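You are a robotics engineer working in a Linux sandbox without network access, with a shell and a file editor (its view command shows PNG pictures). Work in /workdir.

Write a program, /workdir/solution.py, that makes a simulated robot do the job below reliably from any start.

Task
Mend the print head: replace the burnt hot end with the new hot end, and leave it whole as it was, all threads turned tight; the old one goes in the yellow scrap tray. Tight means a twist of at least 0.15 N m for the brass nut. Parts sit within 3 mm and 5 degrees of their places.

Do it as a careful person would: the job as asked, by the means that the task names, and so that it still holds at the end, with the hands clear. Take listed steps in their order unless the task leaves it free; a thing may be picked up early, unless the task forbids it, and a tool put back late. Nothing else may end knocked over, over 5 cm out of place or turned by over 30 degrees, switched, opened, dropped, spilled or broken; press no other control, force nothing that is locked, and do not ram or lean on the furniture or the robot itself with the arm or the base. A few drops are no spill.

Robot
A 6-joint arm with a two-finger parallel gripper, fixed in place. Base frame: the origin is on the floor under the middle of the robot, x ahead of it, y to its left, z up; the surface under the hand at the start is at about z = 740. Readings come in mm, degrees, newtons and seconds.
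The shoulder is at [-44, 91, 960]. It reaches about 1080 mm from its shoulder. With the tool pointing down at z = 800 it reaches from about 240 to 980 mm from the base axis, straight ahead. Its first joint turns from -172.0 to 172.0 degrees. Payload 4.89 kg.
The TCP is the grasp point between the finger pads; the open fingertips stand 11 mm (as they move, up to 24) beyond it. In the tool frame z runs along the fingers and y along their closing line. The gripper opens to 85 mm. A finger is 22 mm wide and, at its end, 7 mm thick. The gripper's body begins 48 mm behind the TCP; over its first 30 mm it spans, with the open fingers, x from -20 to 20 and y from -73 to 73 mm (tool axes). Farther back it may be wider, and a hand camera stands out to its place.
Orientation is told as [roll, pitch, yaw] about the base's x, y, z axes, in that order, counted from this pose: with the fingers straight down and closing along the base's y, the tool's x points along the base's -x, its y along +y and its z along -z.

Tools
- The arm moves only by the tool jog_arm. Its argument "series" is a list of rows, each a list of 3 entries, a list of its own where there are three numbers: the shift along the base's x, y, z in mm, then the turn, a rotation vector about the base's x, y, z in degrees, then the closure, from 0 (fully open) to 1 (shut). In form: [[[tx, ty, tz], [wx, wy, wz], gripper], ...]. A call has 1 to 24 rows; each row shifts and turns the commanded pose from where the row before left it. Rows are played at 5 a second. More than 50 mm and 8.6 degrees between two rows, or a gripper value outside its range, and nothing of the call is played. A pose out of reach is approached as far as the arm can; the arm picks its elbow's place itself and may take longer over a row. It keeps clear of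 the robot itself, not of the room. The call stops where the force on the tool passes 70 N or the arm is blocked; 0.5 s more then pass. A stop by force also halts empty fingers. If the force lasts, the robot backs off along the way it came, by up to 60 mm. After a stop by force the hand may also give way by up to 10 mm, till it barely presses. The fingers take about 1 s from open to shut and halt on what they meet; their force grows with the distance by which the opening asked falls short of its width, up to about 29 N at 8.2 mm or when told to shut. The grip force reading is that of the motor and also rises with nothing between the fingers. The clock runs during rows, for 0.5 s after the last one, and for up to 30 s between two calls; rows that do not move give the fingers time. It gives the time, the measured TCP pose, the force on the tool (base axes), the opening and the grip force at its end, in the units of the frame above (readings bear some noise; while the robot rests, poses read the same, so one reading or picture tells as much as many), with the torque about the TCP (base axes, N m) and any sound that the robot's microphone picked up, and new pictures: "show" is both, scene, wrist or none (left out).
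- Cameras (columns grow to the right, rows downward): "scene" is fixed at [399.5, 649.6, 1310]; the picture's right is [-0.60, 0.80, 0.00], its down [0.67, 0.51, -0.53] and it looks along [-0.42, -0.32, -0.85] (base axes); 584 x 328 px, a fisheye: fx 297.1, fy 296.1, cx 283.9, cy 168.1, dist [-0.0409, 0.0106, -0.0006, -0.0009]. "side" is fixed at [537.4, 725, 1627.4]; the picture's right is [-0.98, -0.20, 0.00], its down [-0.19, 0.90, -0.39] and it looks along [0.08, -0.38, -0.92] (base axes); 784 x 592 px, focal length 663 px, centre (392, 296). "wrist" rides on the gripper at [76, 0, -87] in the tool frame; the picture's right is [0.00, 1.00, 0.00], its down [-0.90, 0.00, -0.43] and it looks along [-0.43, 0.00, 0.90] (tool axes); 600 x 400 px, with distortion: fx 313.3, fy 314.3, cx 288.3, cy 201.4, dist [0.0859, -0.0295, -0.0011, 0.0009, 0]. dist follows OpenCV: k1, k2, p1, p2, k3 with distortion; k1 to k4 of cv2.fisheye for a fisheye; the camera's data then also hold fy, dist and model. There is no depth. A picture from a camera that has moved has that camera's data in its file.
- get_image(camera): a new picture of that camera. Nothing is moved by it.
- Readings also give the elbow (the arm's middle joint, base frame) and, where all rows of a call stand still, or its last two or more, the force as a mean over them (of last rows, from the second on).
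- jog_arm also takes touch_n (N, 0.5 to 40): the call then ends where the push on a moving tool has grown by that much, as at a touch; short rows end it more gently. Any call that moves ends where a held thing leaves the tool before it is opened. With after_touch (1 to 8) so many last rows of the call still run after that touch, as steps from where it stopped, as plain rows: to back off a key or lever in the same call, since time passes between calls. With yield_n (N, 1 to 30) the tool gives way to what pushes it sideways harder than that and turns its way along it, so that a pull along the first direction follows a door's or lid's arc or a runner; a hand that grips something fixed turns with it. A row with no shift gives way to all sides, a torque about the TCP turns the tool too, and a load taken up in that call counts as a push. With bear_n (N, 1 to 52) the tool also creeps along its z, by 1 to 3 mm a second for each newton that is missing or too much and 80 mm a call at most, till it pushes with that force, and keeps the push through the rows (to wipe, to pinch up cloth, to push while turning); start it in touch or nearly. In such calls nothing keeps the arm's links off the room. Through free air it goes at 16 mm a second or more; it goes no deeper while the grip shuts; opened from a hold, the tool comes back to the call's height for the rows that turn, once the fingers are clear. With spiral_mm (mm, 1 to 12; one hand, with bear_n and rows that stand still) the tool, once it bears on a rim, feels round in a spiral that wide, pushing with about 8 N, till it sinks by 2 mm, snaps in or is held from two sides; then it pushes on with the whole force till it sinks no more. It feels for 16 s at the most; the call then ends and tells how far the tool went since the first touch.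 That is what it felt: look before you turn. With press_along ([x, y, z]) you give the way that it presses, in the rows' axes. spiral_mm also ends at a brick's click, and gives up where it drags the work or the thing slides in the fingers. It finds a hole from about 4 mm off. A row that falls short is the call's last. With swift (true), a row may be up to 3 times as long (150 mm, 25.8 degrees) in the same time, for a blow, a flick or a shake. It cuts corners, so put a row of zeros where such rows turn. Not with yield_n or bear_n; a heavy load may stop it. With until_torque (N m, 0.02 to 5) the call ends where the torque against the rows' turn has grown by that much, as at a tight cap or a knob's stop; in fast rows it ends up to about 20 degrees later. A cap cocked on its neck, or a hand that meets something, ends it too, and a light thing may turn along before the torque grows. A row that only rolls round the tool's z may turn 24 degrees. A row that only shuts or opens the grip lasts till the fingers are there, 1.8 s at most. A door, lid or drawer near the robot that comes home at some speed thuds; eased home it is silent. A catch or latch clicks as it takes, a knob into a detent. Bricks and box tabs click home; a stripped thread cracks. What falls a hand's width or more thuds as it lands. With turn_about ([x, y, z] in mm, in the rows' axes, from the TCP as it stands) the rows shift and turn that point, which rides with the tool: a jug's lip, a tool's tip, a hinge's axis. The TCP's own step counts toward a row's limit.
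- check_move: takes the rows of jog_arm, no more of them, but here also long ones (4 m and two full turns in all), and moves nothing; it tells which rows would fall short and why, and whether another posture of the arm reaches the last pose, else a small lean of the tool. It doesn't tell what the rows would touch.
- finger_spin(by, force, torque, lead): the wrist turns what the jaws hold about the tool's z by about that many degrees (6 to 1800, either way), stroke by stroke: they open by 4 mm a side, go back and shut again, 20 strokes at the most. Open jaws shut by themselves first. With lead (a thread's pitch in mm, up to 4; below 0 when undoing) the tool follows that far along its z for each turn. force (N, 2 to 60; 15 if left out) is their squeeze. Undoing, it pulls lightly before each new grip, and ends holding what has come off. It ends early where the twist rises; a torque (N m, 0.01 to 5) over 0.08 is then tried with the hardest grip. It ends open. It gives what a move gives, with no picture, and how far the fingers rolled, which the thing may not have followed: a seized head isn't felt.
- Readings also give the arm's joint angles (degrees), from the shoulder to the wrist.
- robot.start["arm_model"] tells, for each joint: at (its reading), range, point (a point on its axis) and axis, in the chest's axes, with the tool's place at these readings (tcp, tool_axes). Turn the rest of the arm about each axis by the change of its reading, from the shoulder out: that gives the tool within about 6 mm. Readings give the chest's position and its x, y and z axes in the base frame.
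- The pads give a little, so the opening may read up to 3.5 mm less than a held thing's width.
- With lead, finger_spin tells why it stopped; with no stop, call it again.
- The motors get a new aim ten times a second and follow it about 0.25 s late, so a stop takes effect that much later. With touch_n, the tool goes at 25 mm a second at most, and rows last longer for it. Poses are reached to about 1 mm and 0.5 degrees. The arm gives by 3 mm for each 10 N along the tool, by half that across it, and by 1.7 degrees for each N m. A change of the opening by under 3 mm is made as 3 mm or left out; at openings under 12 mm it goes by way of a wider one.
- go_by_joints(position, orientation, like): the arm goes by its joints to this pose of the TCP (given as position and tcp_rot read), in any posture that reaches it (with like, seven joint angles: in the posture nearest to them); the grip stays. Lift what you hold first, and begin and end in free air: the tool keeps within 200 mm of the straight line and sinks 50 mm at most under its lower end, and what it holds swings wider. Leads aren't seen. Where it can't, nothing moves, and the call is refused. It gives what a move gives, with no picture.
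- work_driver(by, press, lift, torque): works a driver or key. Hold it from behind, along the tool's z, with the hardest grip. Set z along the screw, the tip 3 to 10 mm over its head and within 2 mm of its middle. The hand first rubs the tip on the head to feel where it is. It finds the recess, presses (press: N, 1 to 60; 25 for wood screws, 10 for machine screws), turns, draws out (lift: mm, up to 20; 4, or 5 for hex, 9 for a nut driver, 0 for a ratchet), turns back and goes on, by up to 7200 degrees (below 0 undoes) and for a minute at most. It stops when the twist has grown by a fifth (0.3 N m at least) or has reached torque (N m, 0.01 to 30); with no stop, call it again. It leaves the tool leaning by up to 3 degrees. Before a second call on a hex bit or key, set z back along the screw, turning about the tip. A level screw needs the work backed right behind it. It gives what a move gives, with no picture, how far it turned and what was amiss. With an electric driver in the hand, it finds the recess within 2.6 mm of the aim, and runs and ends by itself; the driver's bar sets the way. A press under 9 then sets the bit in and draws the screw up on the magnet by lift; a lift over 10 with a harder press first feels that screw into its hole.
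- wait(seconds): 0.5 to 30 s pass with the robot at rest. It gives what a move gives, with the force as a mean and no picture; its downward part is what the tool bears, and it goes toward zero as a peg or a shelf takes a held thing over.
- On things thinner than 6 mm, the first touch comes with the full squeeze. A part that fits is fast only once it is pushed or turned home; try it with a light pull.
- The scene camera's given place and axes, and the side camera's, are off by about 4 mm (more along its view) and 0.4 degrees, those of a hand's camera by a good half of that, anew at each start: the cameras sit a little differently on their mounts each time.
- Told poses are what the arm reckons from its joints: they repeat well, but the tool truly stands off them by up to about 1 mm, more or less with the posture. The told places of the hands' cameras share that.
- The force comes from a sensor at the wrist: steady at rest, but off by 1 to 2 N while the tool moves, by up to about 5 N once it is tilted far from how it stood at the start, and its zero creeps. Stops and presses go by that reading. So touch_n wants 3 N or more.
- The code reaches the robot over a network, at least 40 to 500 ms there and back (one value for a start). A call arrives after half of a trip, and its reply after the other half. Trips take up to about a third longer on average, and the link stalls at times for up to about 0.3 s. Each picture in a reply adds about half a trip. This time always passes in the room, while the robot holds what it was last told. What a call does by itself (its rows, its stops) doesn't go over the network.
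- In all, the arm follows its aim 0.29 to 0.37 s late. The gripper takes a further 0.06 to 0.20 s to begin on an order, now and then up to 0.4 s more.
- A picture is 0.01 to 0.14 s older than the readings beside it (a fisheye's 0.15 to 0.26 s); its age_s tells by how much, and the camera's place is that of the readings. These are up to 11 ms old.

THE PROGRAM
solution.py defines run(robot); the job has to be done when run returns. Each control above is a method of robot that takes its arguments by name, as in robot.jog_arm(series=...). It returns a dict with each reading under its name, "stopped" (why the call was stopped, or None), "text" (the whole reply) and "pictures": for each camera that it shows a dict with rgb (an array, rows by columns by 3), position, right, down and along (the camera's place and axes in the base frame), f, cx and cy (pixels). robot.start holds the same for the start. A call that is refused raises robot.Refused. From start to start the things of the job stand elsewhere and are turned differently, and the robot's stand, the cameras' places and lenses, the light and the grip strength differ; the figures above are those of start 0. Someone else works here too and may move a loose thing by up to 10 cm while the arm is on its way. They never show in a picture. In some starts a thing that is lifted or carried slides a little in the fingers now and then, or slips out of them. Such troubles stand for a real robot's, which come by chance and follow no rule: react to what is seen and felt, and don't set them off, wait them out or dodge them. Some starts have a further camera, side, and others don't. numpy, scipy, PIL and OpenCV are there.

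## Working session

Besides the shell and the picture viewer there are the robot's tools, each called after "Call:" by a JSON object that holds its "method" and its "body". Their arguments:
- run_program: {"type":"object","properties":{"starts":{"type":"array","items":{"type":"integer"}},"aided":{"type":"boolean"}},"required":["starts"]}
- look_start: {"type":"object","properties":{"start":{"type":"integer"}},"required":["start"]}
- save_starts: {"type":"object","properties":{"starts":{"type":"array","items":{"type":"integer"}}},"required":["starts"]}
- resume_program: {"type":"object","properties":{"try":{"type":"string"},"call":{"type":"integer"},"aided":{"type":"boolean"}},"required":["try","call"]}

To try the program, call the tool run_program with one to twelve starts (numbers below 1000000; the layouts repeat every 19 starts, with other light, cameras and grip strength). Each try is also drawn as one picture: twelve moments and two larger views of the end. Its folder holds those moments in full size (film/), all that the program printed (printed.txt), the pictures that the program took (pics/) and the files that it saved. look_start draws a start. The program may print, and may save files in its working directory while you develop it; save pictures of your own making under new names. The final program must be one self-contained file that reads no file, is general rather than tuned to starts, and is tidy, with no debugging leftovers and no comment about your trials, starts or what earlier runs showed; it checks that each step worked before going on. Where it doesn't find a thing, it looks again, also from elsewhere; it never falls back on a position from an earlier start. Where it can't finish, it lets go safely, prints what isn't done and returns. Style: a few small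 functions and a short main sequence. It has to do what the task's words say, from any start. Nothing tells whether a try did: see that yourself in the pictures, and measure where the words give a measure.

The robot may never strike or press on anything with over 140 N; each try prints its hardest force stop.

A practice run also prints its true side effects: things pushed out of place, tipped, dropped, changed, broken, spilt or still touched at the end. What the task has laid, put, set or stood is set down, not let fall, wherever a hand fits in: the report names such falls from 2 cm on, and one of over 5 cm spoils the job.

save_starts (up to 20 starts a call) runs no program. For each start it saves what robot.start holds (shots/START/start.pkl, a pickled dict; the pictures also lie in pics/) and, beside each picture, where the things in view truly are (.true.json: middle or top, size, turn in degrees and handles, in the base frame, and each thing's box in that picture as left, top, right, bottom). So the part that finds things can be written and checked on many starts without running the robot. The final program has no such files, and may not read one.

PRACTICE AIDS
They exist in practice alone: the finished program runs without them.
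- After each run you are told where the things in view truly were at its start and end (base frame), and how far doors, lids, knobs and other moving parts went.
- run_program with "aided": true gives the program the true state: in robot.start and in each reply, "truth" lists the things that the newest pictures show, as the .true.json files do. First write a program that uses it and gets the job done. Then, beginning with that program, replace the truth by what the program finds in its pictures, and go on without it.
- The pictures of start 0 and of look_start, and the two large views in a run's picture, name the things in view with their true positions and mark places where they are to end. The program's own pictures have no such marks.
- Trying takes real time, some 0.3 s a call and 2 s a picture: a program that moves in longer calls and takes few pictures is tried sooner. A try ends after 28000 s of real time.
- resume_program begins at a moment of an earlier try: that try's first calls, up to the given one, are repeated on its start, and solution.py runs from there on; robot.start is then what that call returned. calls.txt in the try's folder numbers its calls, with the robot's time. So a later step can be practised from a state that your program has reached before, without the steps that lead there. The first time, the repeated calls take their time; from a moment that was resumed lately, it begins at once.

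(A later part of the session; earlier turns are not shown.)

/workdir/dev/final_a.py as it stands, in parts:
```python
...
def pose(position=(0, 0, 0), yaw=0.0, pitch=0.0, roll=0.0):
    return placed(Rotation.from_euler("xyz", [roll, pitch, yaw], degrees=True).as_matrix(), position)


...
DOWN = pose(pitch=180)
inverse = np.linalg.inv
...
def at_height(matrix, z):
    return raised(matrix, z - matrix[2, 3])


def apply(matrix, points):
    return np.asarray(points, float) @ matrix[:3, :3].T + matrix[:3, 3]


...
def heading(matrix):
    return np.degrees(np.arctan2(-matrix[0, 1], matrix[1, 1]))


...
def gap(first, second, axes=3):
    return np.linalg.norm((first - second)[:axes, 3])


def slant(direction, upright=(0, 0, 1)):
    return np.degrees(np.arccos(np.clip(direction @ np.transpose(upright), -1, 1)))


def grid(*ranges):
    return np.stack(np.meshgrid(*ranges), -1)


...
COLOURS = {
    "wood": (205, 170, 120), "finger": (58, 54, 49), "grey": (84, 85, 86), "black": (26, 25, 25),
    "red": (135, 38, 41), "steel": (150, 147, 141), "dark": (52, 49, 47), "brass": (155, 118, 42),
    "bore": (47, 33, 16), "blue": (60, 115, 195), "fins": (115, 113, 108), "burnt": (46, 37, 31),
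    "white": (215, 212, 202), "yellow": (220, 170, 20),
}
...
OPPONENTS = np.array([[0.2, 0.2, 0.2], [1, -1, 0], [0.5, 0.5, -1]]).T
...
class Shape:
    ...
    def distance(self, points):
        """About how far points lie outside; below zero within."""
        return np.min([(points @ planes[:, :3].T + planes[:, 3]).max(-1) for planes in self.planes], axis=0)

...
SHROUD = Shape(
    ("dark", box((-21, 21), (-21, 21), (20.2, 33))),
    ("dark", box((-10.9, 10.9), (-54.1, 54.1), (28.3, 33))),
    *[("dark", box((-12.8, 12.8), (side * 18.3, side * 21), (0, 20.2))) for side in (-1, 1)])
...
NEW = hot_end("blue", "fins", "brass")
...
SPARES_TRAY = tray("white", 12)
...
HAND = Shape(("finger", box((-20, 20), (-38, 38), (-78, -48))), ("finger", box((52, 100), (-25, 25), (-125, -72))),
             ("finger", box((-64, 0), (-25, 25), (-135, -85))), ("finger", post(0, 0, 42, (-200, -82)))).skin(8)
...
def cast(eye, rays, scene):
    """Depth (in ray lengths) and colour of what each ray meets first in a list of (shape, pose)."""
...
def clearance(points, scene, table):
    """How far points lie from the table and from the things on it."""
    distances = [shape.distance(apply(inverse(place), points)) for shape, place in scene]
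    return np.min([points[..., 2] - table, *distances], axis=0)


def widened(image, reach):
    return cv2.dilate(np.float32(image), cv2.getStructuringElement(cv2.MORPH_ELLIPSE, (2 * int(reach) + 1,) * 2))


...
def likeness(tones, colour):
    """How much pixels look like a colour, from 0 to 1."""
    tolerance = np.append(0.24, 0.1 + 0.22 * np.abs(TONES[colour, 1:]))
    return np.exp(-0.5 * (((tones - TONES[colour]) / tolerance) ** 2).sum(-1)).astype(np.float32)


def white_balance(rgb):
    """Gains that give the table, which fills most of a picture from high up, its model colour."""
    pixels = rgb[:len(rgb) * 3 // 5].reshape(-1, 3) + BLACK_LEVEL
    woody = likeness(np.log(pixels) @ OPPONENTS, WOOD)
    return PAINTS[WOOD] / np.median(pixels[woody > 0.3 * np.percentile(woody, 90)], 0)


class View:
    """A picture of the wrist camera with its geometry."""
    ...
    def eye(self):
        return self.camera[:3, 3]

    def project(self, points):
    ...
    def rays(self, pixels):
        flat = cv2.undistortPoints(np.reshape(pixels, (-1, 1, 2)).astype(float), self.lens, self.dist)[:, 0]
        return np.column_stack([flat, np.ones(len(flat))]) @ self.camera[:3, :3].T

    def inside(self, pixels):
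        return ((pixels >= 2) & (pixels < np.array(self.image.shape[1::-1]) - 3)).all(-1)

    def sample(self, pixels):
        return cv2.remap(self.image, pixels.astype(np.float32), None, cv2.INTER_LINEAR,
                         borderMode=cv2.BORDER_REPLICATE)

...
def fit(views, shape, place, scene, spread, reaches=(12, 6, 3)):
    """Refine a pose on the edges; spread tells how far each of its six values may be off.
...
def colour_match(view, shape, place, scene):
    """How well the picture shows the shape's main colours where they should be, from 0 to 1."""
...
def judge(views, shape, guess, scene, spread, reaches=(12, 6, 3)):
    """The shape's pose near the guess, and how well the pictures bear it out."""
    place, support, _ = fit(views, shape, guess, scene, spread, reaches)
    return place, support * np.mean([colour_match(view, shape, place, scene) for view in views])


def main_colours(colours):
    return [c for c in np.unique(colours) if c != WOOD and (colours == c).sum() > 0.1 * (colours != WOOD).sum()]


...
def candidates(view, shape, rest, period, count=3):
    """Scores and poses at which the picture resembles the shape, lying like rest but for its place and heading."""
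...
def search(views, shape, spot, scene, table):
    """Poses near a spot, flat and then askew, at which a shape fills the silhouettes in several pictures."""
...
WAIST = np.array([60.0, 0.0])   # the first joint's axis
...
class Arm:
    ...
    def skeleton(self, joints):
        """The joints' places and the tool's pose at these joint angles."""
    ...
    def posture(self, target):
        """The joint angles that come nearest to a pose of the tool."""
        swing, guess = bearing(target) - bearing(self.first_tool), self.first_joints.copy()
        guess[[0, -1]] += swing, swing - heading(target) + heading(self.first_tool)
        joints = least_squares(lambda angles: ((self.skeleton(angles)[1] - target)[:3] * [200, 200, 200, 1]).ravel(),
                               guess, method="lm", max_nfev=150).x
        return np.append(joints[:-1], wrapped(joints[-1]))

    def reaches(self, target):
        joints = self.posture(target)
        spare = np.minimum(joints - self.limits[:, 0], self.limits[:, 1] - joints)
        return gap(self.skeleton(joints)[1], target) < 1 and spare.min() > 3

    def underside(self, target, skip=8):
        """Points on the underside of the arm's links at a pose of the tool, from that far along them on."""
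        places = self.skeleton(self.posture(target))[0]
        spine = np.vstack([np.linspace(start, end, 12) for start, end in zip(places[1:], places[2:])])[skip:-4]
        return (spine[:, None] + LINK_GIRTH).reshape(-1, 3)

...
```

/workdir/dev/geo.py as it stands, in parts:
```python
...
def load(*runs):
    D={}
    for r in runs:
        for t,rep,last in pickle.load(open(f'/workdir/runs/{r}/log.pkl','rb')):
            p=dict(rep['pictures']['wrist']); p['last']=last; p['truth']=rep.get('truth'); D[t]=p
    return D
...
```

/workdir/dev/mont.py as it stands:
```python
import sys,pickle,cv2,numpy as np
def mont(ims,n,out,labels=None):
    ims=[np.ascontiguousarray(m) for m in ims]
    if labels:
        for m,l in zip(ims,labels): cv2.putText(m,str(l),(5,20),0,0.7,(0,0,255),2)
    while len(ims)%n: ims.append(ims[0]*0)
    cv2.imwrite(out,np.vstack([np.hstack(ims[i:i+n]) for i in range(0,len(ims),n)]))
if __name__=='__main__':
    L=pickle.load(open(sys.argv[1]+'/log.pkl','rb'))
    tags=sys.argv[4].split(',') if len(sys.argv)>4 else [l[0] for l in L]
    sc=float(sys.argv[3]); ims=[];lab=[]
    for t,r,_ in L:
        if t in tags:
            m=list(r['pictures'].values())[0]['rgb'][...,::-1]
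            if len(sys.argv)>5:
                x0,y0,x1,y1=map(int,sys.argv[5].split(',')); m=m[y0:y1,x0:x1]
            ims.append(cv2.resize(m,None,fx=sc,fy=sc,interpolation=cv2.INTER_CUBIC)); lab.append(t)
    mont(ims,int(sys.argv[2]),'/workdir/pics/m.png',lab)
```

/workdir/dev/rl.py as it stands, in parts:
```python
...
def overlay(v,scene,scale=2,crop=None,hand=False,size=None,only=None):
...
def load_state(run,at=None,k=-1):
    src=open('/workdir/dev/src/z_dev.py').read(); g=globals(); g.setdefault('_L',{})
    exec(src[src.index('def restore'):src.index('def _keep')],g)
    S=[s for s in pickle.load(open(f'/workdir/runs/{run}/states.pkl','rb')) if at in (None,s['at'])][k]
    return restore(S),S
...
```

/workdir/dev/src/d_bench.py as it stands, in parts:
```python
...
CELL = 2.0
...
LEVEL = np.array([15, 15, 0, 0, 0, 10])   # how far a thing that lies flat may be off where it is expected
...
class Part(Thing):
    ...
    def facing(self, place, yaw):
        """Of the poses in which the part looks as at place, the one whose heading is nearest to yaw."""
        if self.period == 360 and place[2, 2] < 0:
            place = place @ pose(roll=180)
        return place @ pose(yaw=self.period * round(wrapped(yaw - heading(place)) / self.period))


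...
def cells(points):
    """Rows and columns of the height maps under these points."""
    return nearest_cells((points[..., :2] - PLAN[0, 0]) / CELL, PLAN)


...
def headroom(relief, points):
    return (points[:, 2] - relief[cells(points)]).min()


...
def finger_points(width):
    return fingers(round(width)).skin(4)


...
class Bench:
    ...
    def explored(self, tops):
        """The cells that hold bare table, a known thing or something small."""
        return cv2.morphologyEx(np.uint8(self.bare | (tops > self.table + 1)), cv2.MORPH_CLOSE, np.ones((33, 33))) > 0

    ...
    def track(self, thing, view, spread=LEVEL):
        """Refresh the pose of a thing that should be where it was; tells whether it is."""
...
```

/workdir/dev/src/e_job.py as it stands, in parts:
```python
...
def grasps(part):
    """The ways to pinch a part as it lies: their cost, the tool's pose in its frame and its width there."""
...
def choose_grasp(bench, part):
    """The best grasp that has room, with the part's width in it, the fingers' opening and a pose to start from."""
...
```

```bash
cd /workdir; cat dev/src/b_vision.py; ls dev
```

```text
# ---------------------------------------------------------------- seeing

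SHADOW = np.array([0.3, 0, 0])   # the tone that a shadow takes away
PATCH = 112


def cast(eye, rays, scene):
    """Depth (in ray lengths) and colour of what each ray meets first in a list of (shape, pose)."""
    depth, colour = np.full(len(rays), np.inf), np.full(len(rays), WOOD)
    for shape, place in scene:
        start = apply(inverse(place), eye).astype(np.float32)
        ways = (rays @ place[:3, :3]).astype(np.float32)
        near = np.flatnonzero(np.linalg.norm(np.cross(unit(ways), shape.centre - start), axis=1) < shape.radius)
        ways = ways[near].T
        for planes, paint in zip(shape.planes, shape.colours) if len(near) else ():
            slope = planes[:, :3] @ ways
            slope[slope == 0] = 1e-9
            reach = -(planes[:, :3] @ start + planes[:, 3])[:, None] / slope
            enter = np.where(slope < 0, reach, 0).max(0)
            hit = (enter < np.where(slope > 0, reach, np.inf).min(0)) & (enter < depth[near]) & (enter > 0)
            depth[near[hit]], colour[near[hit]] = enter[hit], paint
    return depth, colour


def from_above(points, scene):
    """Height and colour of the uppermost thing over each point of an (x, y) grid."""
    flat = points.reshape(-1, 2)
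    eye = np.append(flat.mean(0), 9000)
    depth, colour = cast(eye, np.column_stack([flat, np.zeros(len(flat))]) - eye, scene)
    return 9000 * (1 - depth.reshape(points.shape[:2])), colour.reshape(points.shape[:2])


def clearance(points, scene, table):
    """How far points lie from the table and from the things on it."""
    distances = [shape.distance(apply(inverse(place), points)) for shape, place in scene]
    return np.min([points[..., 2] - table, *distances], axis=0)


def widened(image, reach):
    return cv2.dilate(np.float32(image), cv2.getStructuringElement(cv2.MORPH_ELLIPSE, (2 * int(reach) + 1,) * 2))


def nearest_cells(places, image):
    """Rows and columns of the image's cells next to these (x, y) places."""
    index = np.clip(places.round(), 0, np.array(image.shape[1::-1]) - 1).astype(int)
    return index[..., 1], index[..., 0]


def likeness(tones, colour):
    """How much pixels look like a colour, from 0 to 1."""
    tolerance = np.append(0.24, 0.1 + 0.22 * np.abs(TONES[colour, 1:]))
    return np.exp(-0.5 * (((tones - TONES[colour]) / tolerance) ** 2).sum(-1)).astype(np.float32)


def white_balance(rgb):
    """Gains that give the table, which fills most of a picture from high up, its model colour."""
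    pixels = rgb[:len(rgb) * 3 // 5].reshape(-1, 3) + BLACK_LEVEL
    woody = likeness(np.log(pixels) @ OPPONENTS, WOOD)
    return PAINTS[WOOD] / np.median(pixels[woody > 0.3 * np.percentile(woody, 90)], 0)


class View:
    """A picture of the wrist camera with its geometry."""

    def __init__(self, picture, tool, width, mount, gains):
        self.image = ((cv2.GaussianBlur(picture["rgb"].astype(np.float32), (0, 0), 0.7) + BLACK_LEVEL)
                      * np.float32(gains))
        self.lens = np.array([[picture["f"], 0, picture["cx"]], [0, picture["fy"], picture["cy"]], [0, 0, 1]])
        self.dist = np.array(picture["dist"], float)
        self.camera = np.eye(4)
        self.camera[:3] = np.transpose([picture[key] for key in ("right", "down", "along", "position")])
        self.camera = self.camera @ mount
        self.tool = tool
        self.hand = (fingers(round(width)), tool)

    @property
    def eye(self):
        return self.camera[:3, 3]

    def project(self, points):
        local = apply(inverse(self.camera), points)
        x, y = np.moveaxis(np.clip(local[..., :2] / np.maximum(local[..., 2:], 1), -1.2, 1.2), -1, 0)
        k1, k2, p1, p2, k3 = self.dist
        rr = x * x + y * y
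        gain = 1 + rr * (k1 + rr * (k2 + rr * k3))
        bent = np.stack([x * gain + 2 * p1 * x * y + p2 * (rr + 2 * x * x),
                         y * gain + 2 * p2 * x * y + p1 * (rr + 2 * y * y)], -1)
        return bent * self.lens.diagonal()[:2] + self.lens[:2, 2]

    def rays(self, pixels):
        flat = cv2.undistortPoints(np.reshape(pixels, (-1, 1, 2)).astype(float), self.lens, self.dist)[:, 0]
        return np.column_stack([flat, np.ones(len(flat))]) @ self.camera[:3, :3].T

    def inside(self, pixels):
        return ((pixels >= 2) & (pixels < np.array(self.image.shape[1::-1]) - 3)).all(-1)

    def sample(self, pixels):
        return cv2.remap(self.image, pixels.astype(np.float32), None, cv2.INTER_LINEAR,
                         borderMode=cv2.BORDER_REPLICATE)

    def flatten(self, points, z):
        """The picture's tones at a grid of (x, y) points on a level plane, and which of them are in sight."""
        points = np.dstack([points, np.full(points.shape[:2], z)])
        pixels = self.project(points)
        seen = self.inside(pixels)
        seen[seen] = cast(self.eye, points[seen] - self.eye, [self.hand])[1] != FINGER
        return np.log(self.sample(pixels)) @ OPPONENTS, seen


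def edges_of(view, shape, place, scene, reach):
    """A shape's visible contour: points, normals in the picture, and the offsets and strengths of edges nearby."""
    eye = apply(inverse(place), view.eye)
    pixel = np.linalg.norm(eye) / view.lens[0, 0]
    points, outward, colour = shape.outline(eye, 3 * pixel)
    inner, outer = (apply(place, points + side * 1.5 * pixel * outward) for side in (-1, 1))
    depth, seen = cast(view.eye, np.vstack([inner, outer]) - view.eye, [(shape, place), view.hand] + scene)
    (depth_in, depth_out), (seen_in, seen_out) = np.split(depth, 2), np.split(seen, 2)
    step = 2 * (PAINTS[seen_out] - PAINTS[seen_in]) / (PAINTS[seen_out] + PAINTS[seen_in]) @ OPPONENTS
    contrast = np.linalg.norm(step, axis=1)
    centre = view.project(apply(place, points))
    keep = ((seen_in == colour) & (depth_in > 0.95) & (depth_out > 0.995) & (seen_out != FINGER)
            & (contrast > 0.3) & view.inside(centre))
    if keep.sum() < 12:
        return None
    normal = unit(view.project(outer) - view.project(inner))[keep]
    offsets = np.arange(-reach - 1.5, reach + 1.6, 0.5)
    line = view.sample(centre[keep, None] + offsets[:, None] * normal[:, None])
    change = (line[:, 4:] - line[:, :-4]) / line.mean(1, keepdims=True) @ OPPONENTS
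    rise = (change * unit(step[keep])[:, None]).sum(-1) / contrast[keep, None]
    before, here, after = rise[:, :-2], rise[:, 1:-1], rise[:, 2:]
    peak = (here > before) & (here >= after) & (here > 0)
    spots = offsets[3:-3] + 0.25 * peak * (before - after) / np.minimum(before + after - 2 * here, -1e-6)
    return points[keep], normal, spots, peak * np.minimum(2 * here, 1) ** 2


def slopes_of(view, place, points, normals):
    """How far contour points move across the contour for each small move of the thing, then of the camera."""
    moves = [nudge(step) for step in 0.01 * np.eye(6)]
    places = [place @ move for move in moves] + [view.camera @ inverse(view.camera @ move) @ place for move in moves]
    start = view.project(apply(place, points))
    return np.transpose([((view.project(apply(moved, points)) - start) * normals).sum(1) / 0.01 for moved in places])


def align(slopes, spots, strengths, spread, so_far, reach):
    """The step in the unknowns that brings contour points onto edges, and the share of points that find one."""
    step = np.zeros(len(spread))
    for blur in np.geomspace(reach / 2, 0.7, 12):
        votes = strengths * np.exp(-0.5 * ((spots - (slopes @ step)[:, None]) / blur) ** 2)
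        support = votes.sum(1) / (votes.sum(1) + 0.1)
        aims = (votes * spots).sum(1) / (votes.sum(1) + 1e-9)
        weighted = slopes.T * support / (2 * blur) ** 2
        step = np.linalg.solve(weighted @ slopes + np.diag(spread ** -2.0), weighted @ aims - so_far / spread ** 2)
    return step, support.mean()


def spread_in(place, spread):
    """How far a pose may be off along and about its own axes, given that for the axes in which it is told."""
    return (np.reshape(spread, (2, 3)) @ np.abs(place[:3, :3])).ravel()


def fit(views, shape, place, scene, spread, reaches=(12, 6, 3)):
    """Refine a pose on the edges; spread tells how far each of its six values may be off.

    With six more values the camera's place on its mount is refined too.
    Returns the pose, the support that it has in the edges and the correction of the mount.
    """
    spread = np.maximum(np.append(spread, np.zeros(12 - len(spread))), 1e-3)
    total, mount, support = np.zeros(12), np.eye(4), 0.0
    for reach in reaches:
        found = [(view, edges_of(view, shape, place, scene, reach)) for view in views]
        found = [(slopes_of(view, place, *edges[:2]), *edges[2:]) for view, edges in found if edges]
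        if not found:
            return place, 0.0, mount
        step, support = align(*(np.vstack(column) for column in zip(*found)), spread, total, reach)
        total, place, mount = total + step, place @ nudge(step[:6]), mount @ nudge(step[6:])
        for view in views:
            view.camera = view.camera @ nudge(step[6:])
    return place, support, mount


def colour_match(view, shape, place, scene):
    """How well the picture shows the shape's main colours where they should be, from 0 to 1."""
    corners = view.project(apply(place, shape.corners))
    pixels = grid(*np.linspace(corners.min(0), corners.max(0), 36).T).reshape(-1, 2)
    rays = view.rays(pixels)
    depth, colour = cast(view.eye, rays, [(shape, place)])
    seen = (depth < cast(view.eye, rays, [view.hand] + scene)[0]) & view.inside(pixels)
    if seen.sum() < 0.3 * np.isfinite(depth).sum() + 1:
        return 0.0
    tones = np.log(view.sample(pixels[None]))[0] @ OPPONENTS
    return min(likeness(tones[seen & (colour == c)], c).mean() for c in main_colours(colour[seen]))


def judge(views, shape, guess, scene, spread, reaches=(12, 6, 3)):
    """The shape's pose near the guess, and how well the pictures bear it out."""
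    place, support, _ = fit(views, shape, guess, scene, spread, reaches)
    return place, support * np.mean([colour_match(view, shape, place, scene) for view in views])


def main_colours(colours):
    return [c for c in np.unique(colours) if c != WOOD and (colours == c).sum() > 0.1 * (colours != WOOD).sum()]


def correlate(image, pattern, yaw):
    """How well a square pattern, turned by yaw, fits the image at each pixel."""
    turn = cv2.getRotationMatrix2D((len(pattern) // 2,) * 2, -float(yaw), 1)
    return cv2.filter2D(np.float32(image), -1, cv2.warpAffine(np.float32(pattern), turn, pattern.shape),
                        borderType=cv2.BORDER_CONSTANT)


def candidates(view, shape, rest, period, count=3):
    """Scores and poses at which the picture resembles the shape, lying like rest but for its place and heading."""
    corners = apply(rest, shape.corners)
    cell = (view.eye[2] - corners[:, 2].mean()) / 130
    ahead = view.camera[:3, 2]
    points = grid(*[np.arange(-170, 171) * cell] * 2) + (view.eye - ahead * 130 * cell / ahead[2])[:2]
    half = int(np.linalg.norm(corners[:, :2], axis=1).max() / cell) + 5
    patch = grid(*[np.arange(-half, half + 1) * cell] * 2)
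    heights, plan = from_above(patch, [(shape, rest)])
    ring = (cv2.dilate(np.uint8(plan != WOOD), np.ones((9, 9))) > 0) & (plan == WOOD)
    yaws, colours = np.arange(0, period, 12), main_colours(plan)
    scores = np.ones((len(yaws), *points.shape[:2]), np.float32)
    for colour in colours:
        tones, seen = view.flatten(points, np.median(heights[plan == colour]))
        alike = likeness(tones, colour) * seen
        pattern = (plan == colour) / (plan == colour).sum() - 0.7 * ring / ring.sum()
        scores *= np.maximum([correlate(alike, pattern, yaw) for yaw in yaws], 0.01)
    for _ in range(count):
        k, row, column = best = np.unravel_index(scores.argmax(), scores.shape)
        yield scores[best] ** (1 / len(colours)), pose((*points[row, column], 0), yaws[k]) @ rest
        near = np.linalg.norm(points - points[row, column], axis=-1) < half * cell * 0.6
        scores[np.abs(wrapped(yaws - yaws[k], period)) < 40] *= ~near


class Evidence:
    """For each colour of a shape, where a picture shows it (up to 1) rather than the known scene (down to -1)."""

    def __init__(self, view, shape, scene, table):
        self.view, size = view, view.image.shape[1::-1]
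        pixels = grid(*[np.arange(0.5, length, 2) for length in size])
        rays = view.rays(pixels)
        depth, expected = cast(view.eye, rays, [view.hand] + scene)
        self.heights, expected = (
            cv2.resize(np.float32(layer).reshape(pixels.shape[:2]), size, interpolation=cv2.INTER_NEAREST)
            for layer in (np.where(expected == WOOD, table, view.eye[2] + rays[:, 2] * depth), expected))
        tones = np.log(view.image) @ OPPONENTS
        con = np.max([np.maximum(likeness(tones, colour), 0.7 * likeness(tones + SHADOW, colour))
                      * widened(expected == colour, 3) for colour in np.unique(expected).astype(int)], axis=0)
        pros = {colour: likeness(tones, colour) for colour in shape.colours}
        in_sight = 1 - widened(expected == FINGER, 8)
        self.images = {colour: (pro - con) / (pro + con + 0.04) * in_sight for colour, pro in pros.items()}

    def at(self, points, colour):
        """The evidence that this colour fills the points; none where they are out of sight."""
        pixels = self.view.project(points)
        index = nearest_cells(pixels, self.heights)
        return self.images[colour][index] * (points[..., 2] > self.heights[index]) * self.view.inside(pixels)

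    def focus(self, middle, reach):
        """Keep a small patch round a point, without what may hide that point."""
        scale = PATCH / 2 / reach * np.linalg.norm(self.view.eye - middle) / self.view.lens[0, 0]
        self.zoom = np.column_stack([scale * np.eye(2), PATCH / 2 - scale * self.view.project(middle)])
        least = np.where(widened(self.heights, 2) < middle[2], -1, 0).astype(np.float32)
        self.patches = {colour: cv2.warpAffine(np.maximum(image, least), self.zoom, (PATCH, PATCH))
                        for colour, image in self.images.items()}

    def covered(self, shape, corners):
        """The evidence under the shape's silhouette, for each of many sets of its corners."""
        pixels = (8 * (self.view.project(corners) @ self.zoom[:, :2] + self.zoom[:, 2])).round().astype(np.int32)
        solids, sums = np.split(pixels, shape.spans, axis=1), np.zeros(len(corners))
        for (colour, patch), i in product(self.patches.items(), range(len(corners))):
            mask = np.zeros((PATCH, PATCH), np.float32)
            for k in np.flatnonzero(shape.colours == colour):
                cv2.fillConvexPoly(mask, cv2.convexHull(solids[k][i]), 1, shift=3)
            sums[i] += np.vdot(mask, patch)
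        return sums


def evolve(score, turns, centres, strides):
    """The best pose that random trials find, starting from many and dropping the poor ones as the steps shrink."""
    chance, scores = np.random.default_rng(0), score(turns, centres)
    for count, rounds, step in ((120, 12, 1.0), (40, 40, 0.6), (16, 70, 0.3), (6, 80, 0.12)):
        best = np.argsort(-scores)[:count]
        turns, centres, scores = turns[best], centres[best], scores[best]
        for _ in range(rounds):
            steps = chance.normal(0, step, (count, 6)) * (chance.random((count, 6)) < 0.6) * strides
            new_turns, new_centres = rotation(steps[:, 3:]) @ turns, centres + steps[:, :3]
            new_scores = score(new_turns, new_centres)
            won = new_scores > scores
            turns[won], centres[won], scores[won] = new_turns[won], new_centres[won], new_scores[won]
    return placed(turns[scores.argmax()], centres[scores.argmax()])


def search(views, shape, spot, scene, table):
    """Poses near a spot, flat and then askew, at which a shape fills the silhouettes in several pictures."""
    voxel, reach, chance = 2 + shape.radius / 30, shape.radius + 25, np.random.default_rng(0)
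    corner = np.append(spot[:2, 3] - reach, table - 2 * voxel)
    points = grid(*[np.arange(low, high, voxel) for low, high in zip(corner, spot[:3, 3] + reach)]).swapaxes(0, 1)
    room = clearance(points, scene, table)
    clues = [Evidence(view, shape, scene, table) for view in views]
    volume = np.mean([clue.at(points, shape.colours[0]) for clue in clues], axis=0)
    odds = np.maximum(gaussian_filter(np.where(room > 0, volume, -0.5), 1.5).ravel(), 1e-3) ** 6
    middles = chance.choice(points.reshape(-1, 3), 1200, p=odds / odds.sum())
    middle = np.median(middles, 0)
    for clue in clues:
        clue.focus(middle, 1.5 * shape.radius + 10)
    pivot = shape.corners[:shape.spans[0]].mean(0)
    corners, skin = shape.corners - pivot, shape.skin(shape.radius / 5) - pivot

    def score(turns, centres):
        backs = turns.swapaxes(1, 2)
        index = (skin @ backs + centres[:, None] - corner) / voxel
        hover = np.abs(map_coordinates(room, index.T, order=1, mode="nearest").min(0))
        covered = sum(clue.covered(shape, corners @ backs + centres[:, None]) for clue in clues)
        return covered - np.abs(covered) * 0.02 * np.clip(hover - 0.7, 0, 10)

    for tilt in (0, 1):
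        angles = chance.uniform(0, 4, (len(middles), 3))
        angles[:, :2] = angles[:, :2] if tilt else angles[:, :2].round()
        turns = Rotation.from_euler("xyz", 90 * angles, degrees=True).as_matrix()
        strides = np.array([1.5 + shape.radius / 15] * 3 + [14 * tilt, 14 * tilt, 14])
        guess = evolve(score, turns, (middles + middle) / 2, strides) @ pose(-pivot)
        spread = spread_in(guess, [2, 2, 1, 3 * tilt, 3 * tilt, 3])
        yield max((judge(views, shape, guess @ pose(yaw=end), scene, spread, (8, 4, 3)) for end in (0, 180)),
                  key=itemgetter(1))
G.json
PM.pkl
base.py
build.sh
bundle.py
core.py
ed.py
ev
exp.sh
final_a.py
geo.py
lg
model.py
mont.py
ov.py
rl.py
show.py
src
src_v1
t_all.py
t_detect.py
t_plan.py
t_search.py
t_view.py
```

```bash
cd /workdir/dev; cat > t_106.py <<'E'
from rl import *
import json,collections
B,S=load_state('025_start49','withdraw')
print([ (t.name,None if t.place is None else (t.place[:3,3].round(),round(heading(t.place)))) for t in B.bases+B.parts+(B.leaflet,)])
def view(n):
    p=json.load(open(f'/workdir/runs/026_start106/pics/{n}_wrist.json')); p['rgb']=cv2.imread(f'/workdir/runs/026_start106/pics/{n}_wrist.png')[...,::-1].copy()
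    cam=np.eye(4); cam[:3]=np.transpose([p[k] for k in ('right','down','along','position')])
    m=np.eye(4); m[:3]=np.transpose([[0,1,0],[-.9026,0,-.4305],[-.4305,0,.9026],[76,0,-87]])
    return View(p,cam@inverse(m),85,np.eye(4),white_balance(cv2.imread('/workdir/runs/026_start106/pics/005_wrist.png')[...,::-1]))
vs=[view(n) for n in (175,177,179,181)]
B.nut.on_head=None; B.nut.place=pose((576,517,B.table)); B.shroud.on_head=None
for b in B.bases:
    for v in vs: B.track(b,v)
flat,askew=search(vs,SHROUD,pose((802,502,B.table+10)),B.scene(B.shroud),B.table)
print(flat[1],askew[1]); P=askew[0] if askew[1]>1.25*flat[1] else flat[0]
print(P, apply(P,SHROUD.centre), slant(P[:3,2]))
B.shroud.place=B.shroud.facing(P,0)
pickle.dump(B.shroud.place,open('p106.pkl','wb'))
t0=time.time()
try: print(choose_grasp(B,B.shroud))
except Failure as e: print(e)
print(time.time()-t0)
part=B.shroud
scene, relief = B.scene(part), B.relief(margin=CELL)
C=collections.Counter()
G=sorted(grasps(part),key=lambda g:g[0]); print(len(G))
for c,grasp,width in G:
    tool=part.place@grasp
    r=(headroom(relief, apply(tool, HAND)) > 2, all(clearance(apply(tool, finger_points(o)), scene, B.table).min() > -1 for o in (width+5,width)), part.shape.distance(apply(grasp, finger_points(width + 3))).min() > 0)
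    if all(r): r+=(B.arm.reaches(tool), headroom(relief,B.arm.underside(tool))>0)
    C[r]+=1
for k,v in C.items(): print(k,v)
E
OMP_NUM_THREADS=1 python3 t_106.py
```

```text
[('print head', (array([700., 640., 740.]), 46)), ('scrap tray', (array([489., 724., 740.]), 31)), ('spares tray', (array([729., 430., 740.]), 52)), ('brass nut', (array([669., 670., 811.]), 45)), ('fan shroud', (array([700., 640., 779.]), 46)), ('burnt hot end', (array([488., 722., 755.]), 59)), ('new hot end', (array([700., 640., 787.]), 46)), ('leaflet', (array([482., 438., 740.]), 48))]
0.0923401888117604 0.25876706893681867
[[ -0.24  -0.69   0.68 789.89]
 [  0.23  -0.72  -0.65 512.49]
 [  0.94   0.     0.33 755.84]
 [  0.     0.     0.     1.  ]] [801.12 501.74 761.37] 70.42941520757269
the fan shroud lies where the fingers cannot get at it
48.264212131500244
1242
(np.True_, True, np.False_) 594
(np.False_, True, np.False_) 145
(np.True_, False, np.False_) 77
(np.False_, False, np.False_) 41
(np.True_, True, np.True_, np.True_, np.False_) 196
(np.True_, True, np.True_, np.False_, np.False_) 49
(np.False_, True, np.True_) 100
(np.False_, False, np.True_) 35
(np.True_, False, np.True_) 5
```

```bash
cd /workdir/dev; cat > t_106b.py <<'E'
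from rl import *
import json,collections
B,S=load_state('025_start49','withdraw')
B.nut.on_head=None; B.nut.place=pose((576,517,B.table)); B.shroud.on_head=None
B.shroud.place=pickle.load(open('p106.pkl','rb'))
part=B.shroud
scene, relief = B.scene(part), B.relief(margin=CELL)
tops=B.tops()
G=sorted(grasps(part),key=lambda g:g[0]); print(len(G)); out=[]
for c,grasp,width in G:
    tool=part.place@grasp
    r=(headroom(relief, apply(tool, HAND)) > 2, all(clearance(apply(tool, finger_points(o)), scene, B.table).min() > -1 for o in (width+5,width)), part.shape.distance(apply(grasp, finger_points(width + 3))).min() > 0)
    if all(r) and B.arm.reaches(tool):
        U=B.arm.underside(tool); h=U[:,2]-relief[cells(U)]; k=h.argmin()
        out.append((h[k],c,width,tool[:3,3],tool[:3,2],U[k],k//37,tops[cells(U[k])],B.arm.posture(tool),B.arm.skeleton(B.arm.posture(tool))[0]))
out.sort(key=lambda o:-o[0])
for o in out[:3]+out[50::40]: print(*[np.round(x,1) for x in o[:-1]])
print(out[0][-1])
img=np.uint8(np.clip((relief-735)/290*255,0,255)); img=cv2.cvtColor(img,cv2.COLOR_GRAY2BGR)
for p in out[0][-1]: 
    r,c=cells(p); cv2.circle(img,(int(c),int(r)),4,(0,0,255),-1)
r,c=cells(out[0][5]); cv2.circle(img,(int(c),int(r)),4,(0,255,0),-1)
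cv2.imwrite('/tmp/m.png',img[::-1])
E
OMP_NUM_THREADS=1 python3 t_106b.py
```

```text
1242
-18.7 234.3 42 [794.  508.7 793.9] [ 0.2 -0.2 -0.9] [283.  184.7 995.9] 0 739.6 [ 31.2  67.9  37.8 110.8 108.9  74.1]
-18.8 229.7 42 [795.  507.8 795.1] [ 0.2 -0.2 -1. ] [287.4 179.4 995.8] 0 739.6 [ 29.8  67.9  36.4 108.4 104.   73.1]
-18.8 235.4 42 [794.  508.7 793.9] [ 0.2 -0.2 -0.9] [283.  184.9 995.8] 0 739.6 [  31.2   68.    37.8  110.9  108.9 -105.9]
-24.1 210.9 42 [788.2 514.1 772.7] [ 0.2 -0.2 -1. ] [287.3 182.9 990.5] 0 739.6 [  30.4   69.    37.6  110.6  104.1 -106.3]
-27.8 211.8 42 [795.6 507.1 778.1] [ 0.1 -0.1 -1. ] [298.5 170.3 986.8] 0 739.6 [ 27.2  69.7  33.5 104.6  94.4  70.9]
-34.6 238.4 42 [799.6 503.4 798.4] [-0.1  0.1 -1. ] [308.9 159.2 980. ] 0 739.6 [  24.3   71.1   26.9   95.9   85.  -112. ]
-54.9 203.7 42 [793.5 509.1 772.9] [-0.2  0.2 -1. ] [319.9 152.9 959.7] 0 739.6 [  22.4   75.    22.6   91.2   76.  -114.6]
[[  59.9     0.    960.  ]
 [ -11.5   118.13  960.  ]
 [ 393.48  209.72 1119.38]
 [ 716.39  404.94 1013.14]
 [ 650.72  513.57 1013.14]
 [ 759.96  541.67  927.77]]
```

View /tmp/m.png

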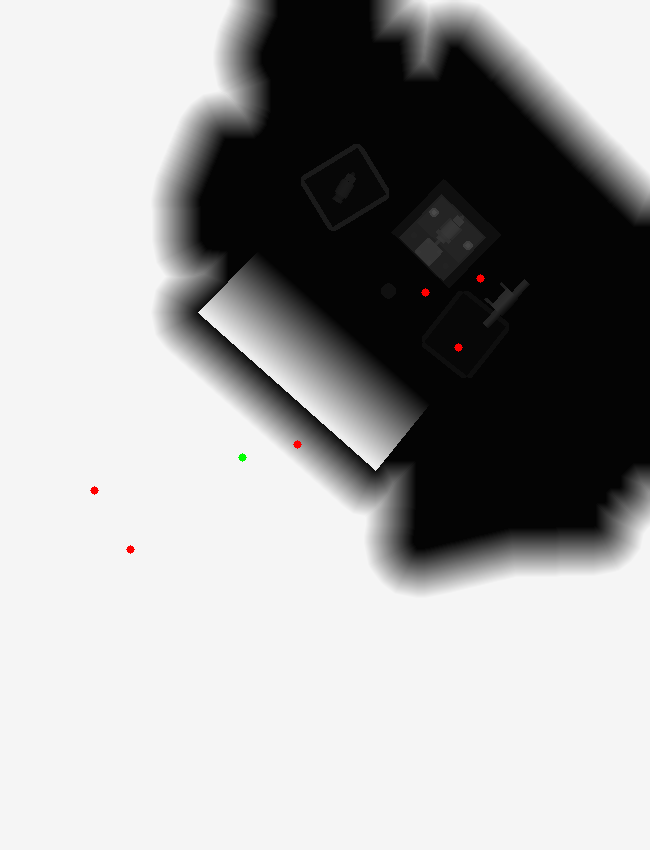

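```bash
cd /workdir/dev; cat > t_upper.py <<'E'
from rl import *
for s in range(38,50):
    B,S=load_state(f'025_start{s}','withdraw')
    L=B.leaflet.place; top=apply(L,[(-150,y,265) for y in np.linspace(-210,210,30)])
    r=np.linalg.norm(top[:,:2]-WAIST,axis=1)
    relief=B.relief(margin=CELL); tops=widened(B.tops(),1); ex=B.explored(B.tops())
    worst=1e9; n=[0,0,0]
    for b in np.arange(-30,100,8):
        for R in (700,800,850,880,910,940):
            t=pose((*WAIST,0),b)@pose((R,0,B.table+25))@DOWN
            if not ex[cells(t[:3,3])] or not B.arm.reaches(t): continue
            n[0]+=1; n[1]+=headroom(relief,B.arm.underside(t,8))>0
            if headroom(relief,B.arm.underside(t,12))>0:
                n[2]+=1; worst=min(worst,headroom(tops,B.arm.underside(t,2)))
    print(s,s%19,'head r',round(np.linalg.norm(B.head.place[:2,3]-WAIST)),'leaflet top r',r.min().round(),n,round(worst))
E
OMP_NUM_THREADS=1 python3 t_upper.py
```

```text
38 0 head r 613 leaflet top r 309.0 [50, np.int64(32), 42] -51
39 1 head r 685 leaflet top r 361.0 [47, np.int64(29), 40] -32
40 2 head r 770 leaflet top r 414.0 [45, np.int64(26), 33] 3
41 3 head r 705 leaflet top r 397.0 [47, np.int64(25), 34] 10
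42 4 head r 757 leaflet top r 398.0 [43, np.int64(25), 33] 9
43 5 head r 803 leaflet top r 362.0 [45, np.int64(24), 35] -31
44 6 head r 774 leaflet top r 340.0 [47, np.int64(31), 38] -42
45 7 head r 629 leaflet top r 296.0 [49, np.int64(32), 46] -51
46 8 head r 698 leaflet top r 410.0 [70, np.int64(32), 42] 2
47 9 head r 784 leaflet top r 367.0 [44, np.int64(25), 36] -32
48 10 head r 729 leaflet top r 372.0 [72, np.int64(32), 45] -32
49 11 head r 905 leaflet top r 458.0 [43, np.int64(22), 29] 3
```

```bash
cd /workdir; for r in 51 77777; do python3 - $r <<'E'
import cv2,glob,numpy as np,sys
F=sorted(glob.glob(f'runs/026_start{sys.argv[1]}/pics/*_wrist.png'))[9:]
print(len(F))
ims=[]
for f in F:
    m=cv2.resize(cv2.imread(f),(180,120),interpolation=cv2.INTER_AREA); cv2.putText(m,f.split('/')[-1][:3],(2,12),0,0.45,(0,255,255),1); ims.append(m)
while len(ims)%9: ims.append(ims[0]*0)
cv2.imwrite(f'/tmp/m{sys.argv[1]}.png',np.vstack([np.hstack(ims[i:i+9]) for i in range(0,len(ims),9)]))
E
done
```

```text
59
107
```

View /tmp/m51.png

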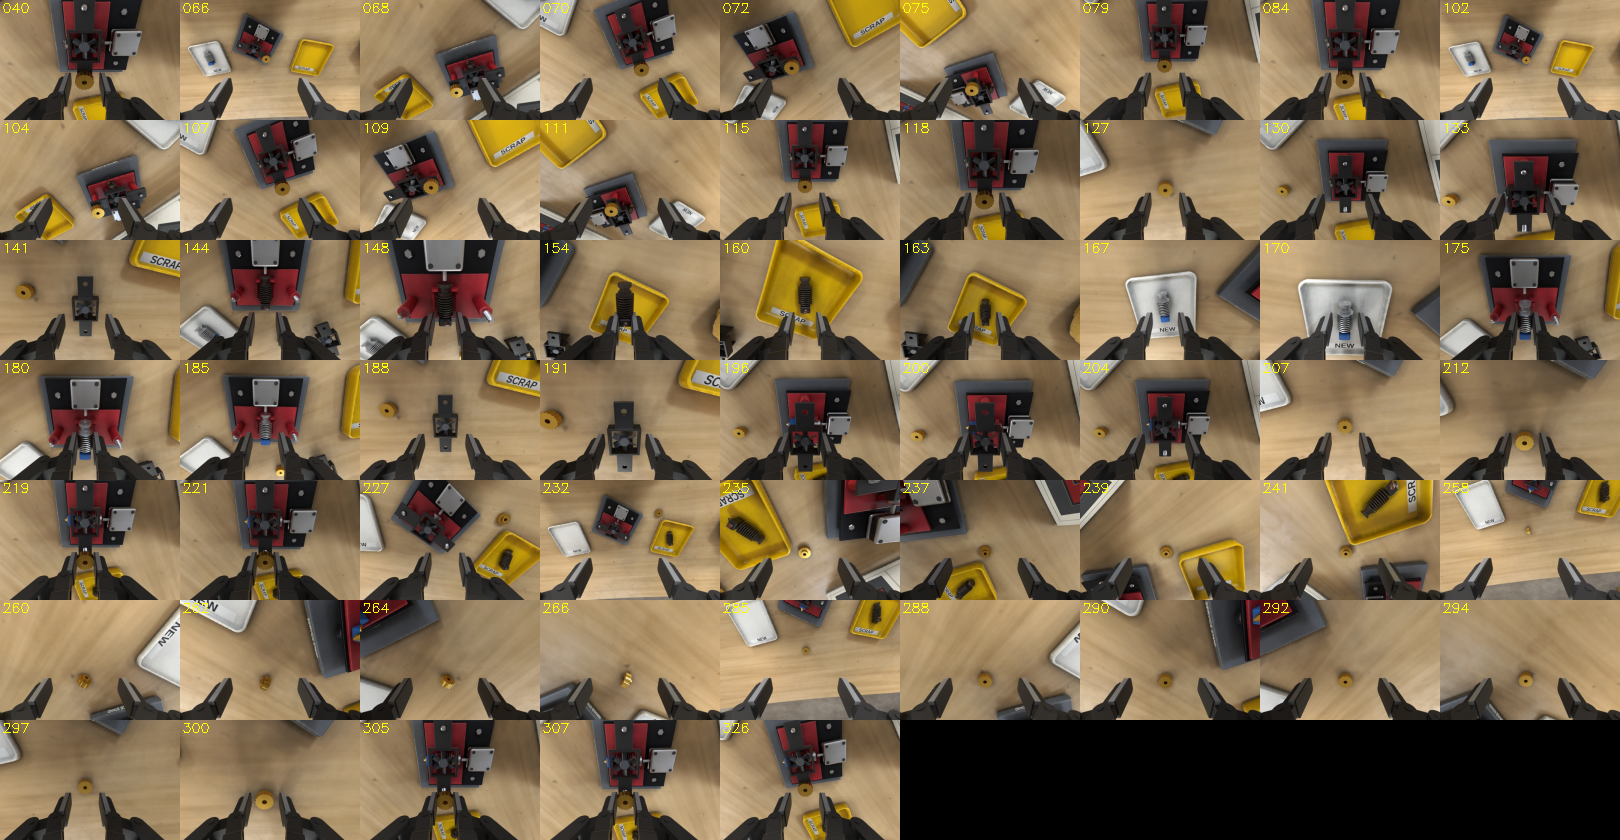

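View /tmp/m77777.png

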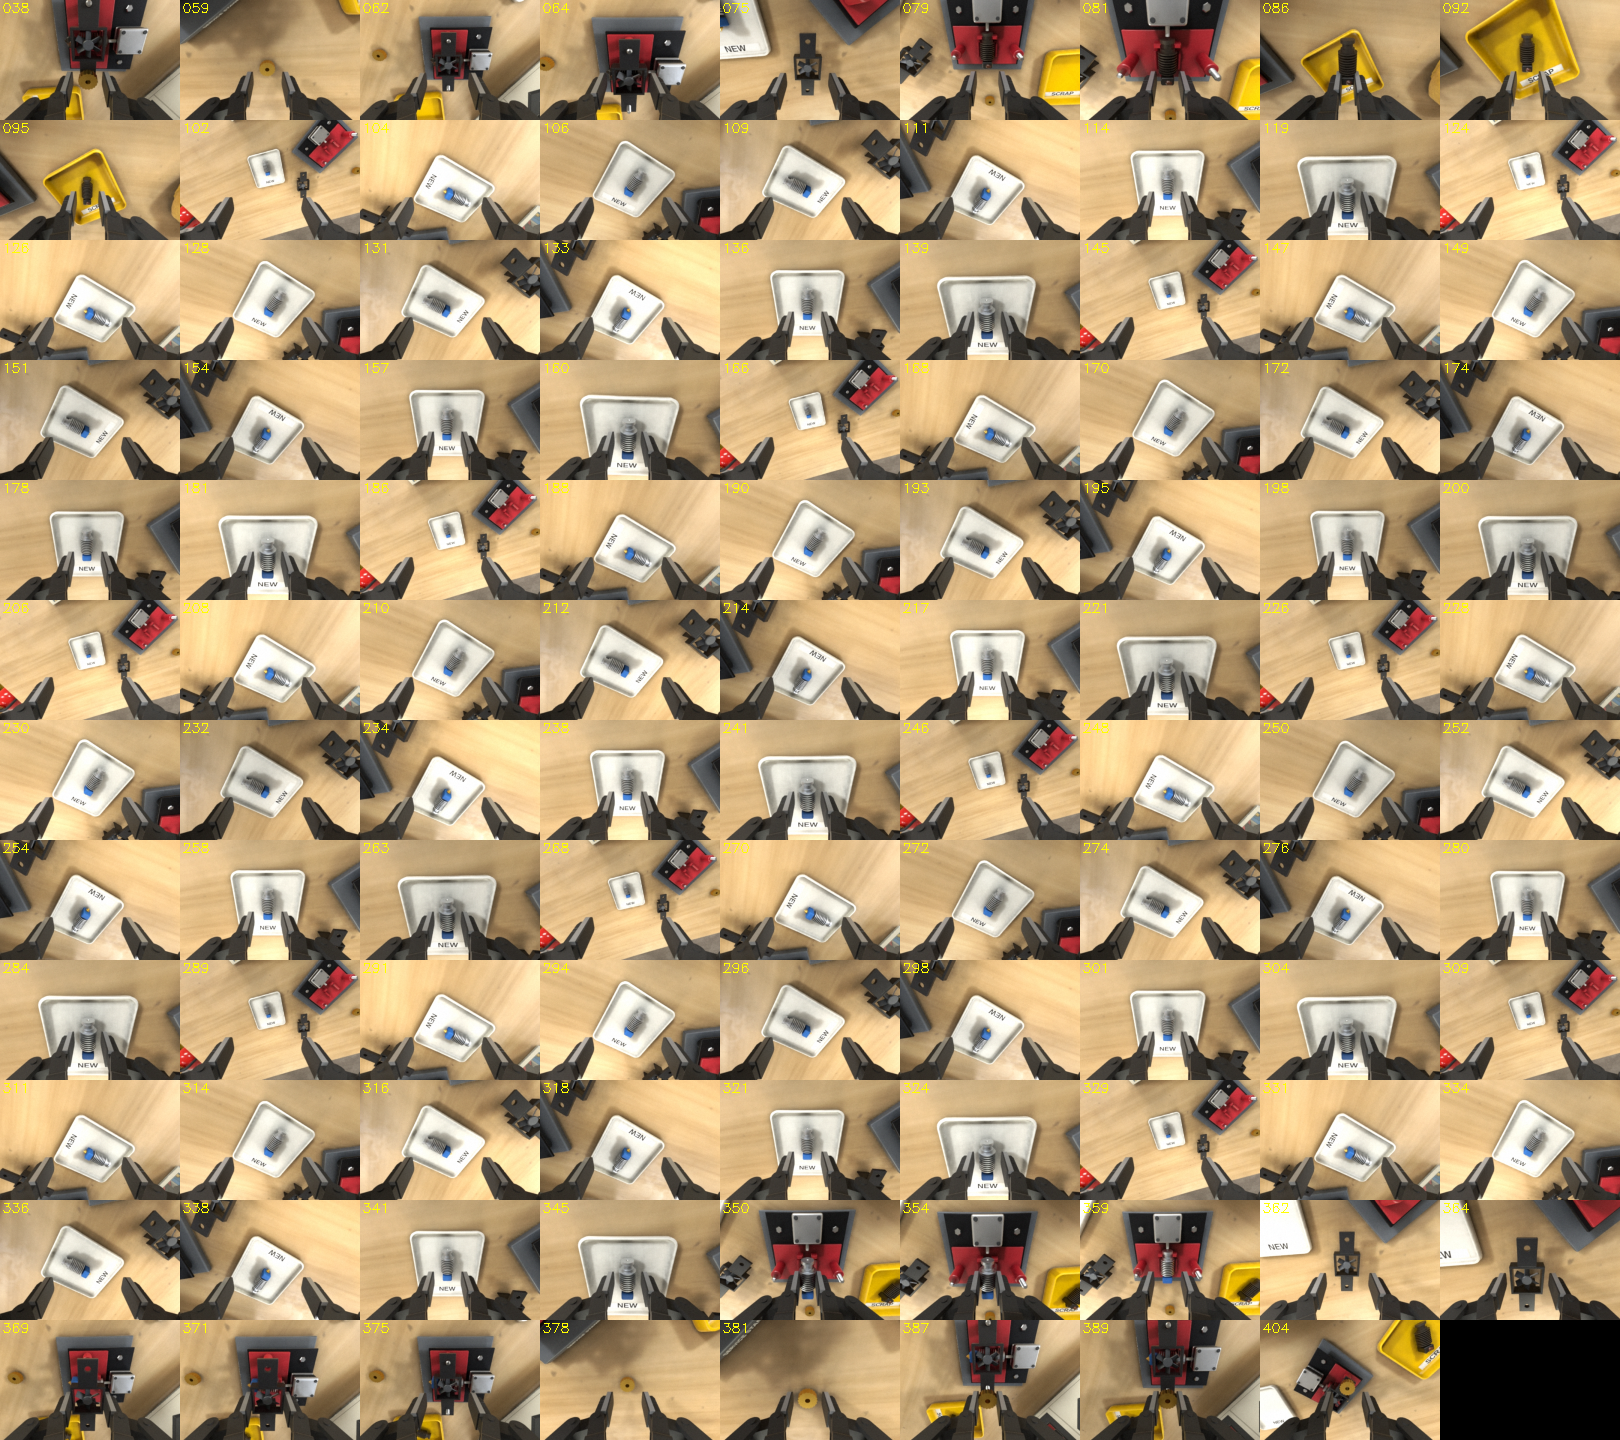

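```bash
cd /workdir/dev; cat >> rl.py <<'E'
import json
MOUNT0=np.eye(4); MOUNT0[:3]=np.transpose([[0,1,0],[-.9026,0,-.4305],[-.4305,0,.9026],[76,0,-87]])
def pview(run,n,width=85,gains=None):
    d=f'/workdir/runs/{run}/pics/'
    p=json.load(open(d+f'{n:03d}_wrist.json')); p['rgb']=cv2.imread(d+f'{n:03d}_wrist.png')[...,::-1].copy()
    cam=np.eye(4); cam[:3]=np.transpose([p[k] for k in ('right','down','along','position')])
    first=[f for f in sorted(glob.glob(d+'*_wrist.png'))][1]
    return View(p,cam@inverse(MOUNT0),width,np.eye(4),white_balance(cv2.imread(first)[...,::-1]) if gains is None else gains)
E
cat > t_777.py <<'E'
from rl import *
run='026_start77777'
print(77777%19, white_balance(cv2.imread(sorted(glob.glob(f'/workdir/runs/{run}/pics/*_wrist.png'))[1])[...,::-1]))
ims=[]
v=pview(run,114,36)
tp=max((judge([v],SPARES_TRAY,g,[],LEVEL) for s,g in candidates(v,SPARES_TRAY,pose((0,0,740)),180)),key=itemgetter(1)); print('tray',tp[1],tp[0][:3,3]); S=[(SPARES_TRAY,tp[0])]
for n in (114,119,139,160,345):
    v=pview(run,n,36)
    g=at_height(v.tool@inverse(pose((0,0,19.7))@DOWN),755.2)
    p,sup,_=fit([v],NEW,g,S,LEVEL); cm=colour_match(v,NEW,p,S)
    print(n,'gap',gap(p,g).round(1),'sup',round(sup,2),'cm',round(cm,2))
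    corners = v.project(apply(p, NEW.corners)); pixels = grid(*np.linspace(corners.min(0), corners.max(0), 36).T).reshape(-1, 2); rays = v.rays(pixels)
    depth, colour = cast(v.eye, rays, [(NEW, p)]); seen = (depth < cast(v.eye, rays, [v.hand] + S)[0]) & v.inside(pixels); smp=v.sample(pixels[None])[0]
    for c in main_colours(colour[seen]): print('   ',list(COLOURS)[c],(seen&(colour==c)).sum(),np.median(smp[seen&(colour==c)],0)-20,likeness(np.log(smp[seen&(colour==c)])@OPPONENTS,c).mean())
    ims.append(overlay(v,[(NEW,p)]+S,2,size=200,only=1))
mont(ims,3,'/tmp/m.png')
E
OMP_NUM_THREADS=1 python3 t_777.py; sed -n 30,62p ../runs/026_start51/calls.txt | tr '\n' ';'
```

```text
10 [1.01 1.   0.99]
tray 0.4335811089555194 [793.56 276.51 740.  ]
114 gap 2.2 sup 0.42 cm 0.66
    blue 157 [ 75.95 130.89 206.51] 0.65934956
    fins 824 [140.56 137.14 130.07] 0.8012359
119 gap 2.3 sup 0.39 cm 0.21
    blue 146 [ 57.39  81.54 122.83] 0.21486275
    fins 827 [122.85 119.92 113.66] 0.7716768
139 gap 2.4 sup 0.41 cm 0.2
    blue 146 [ 60.86  83.14 122.24] 0.20449375
    fins 829 [125.79 123.23 116.4 ] 0.7630619
160 gap 3.0 sup 0.39 cm 0.23
    blue 144 [ 59.56  85.78 128.13] 0.2270047
    fins 817 [125.6  123.05 117.14] 0.76788324
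345 gap 2.5 sup 0.39 cm 0.23
    blue 146 [ 59.76  82.81 122.53] 0.22611369
    fins 829 [121.8  119.25 112.78] 0.77062386
30 79.9 s get_image;31 81.4 s jog_arm;32 82.6 s jog_arm;33 83.8 s jog_arm;34 147.2 s finger_spin;35 148.4 s jog_arm;36 211.6 s finger_spin;37 212.8 s jog_arm;38 214.0 s jog_arm;39 215.2 s jog_arm;40 278.7 s finger_spin;41 279.9 s jog_arm;42 299.2 s finger_spin;43 300.6 s jog_arm;44 302.8 s jog_arm;45 305.1 s jog_arm;46 307.2 s jog_arm;47 308.6 s jog_arm;48 310.8 s jog_arm;49 313.4 s jog_arm;50 318.3 s jog_arm;51 318.6 s get_image;52 324.6 s jog_arm;53 325.0 s get_image;54 329.2 s jog_arm;55 329.6 s get_image;56 333.7 s jog_arm;57 334.1 s get_image;58 338.2 s jog_arm;59 338.6 s get_image;60 351.6 s jog_arm;61 353.4 s jog_arm;62 355.3 s jog_arm;
```

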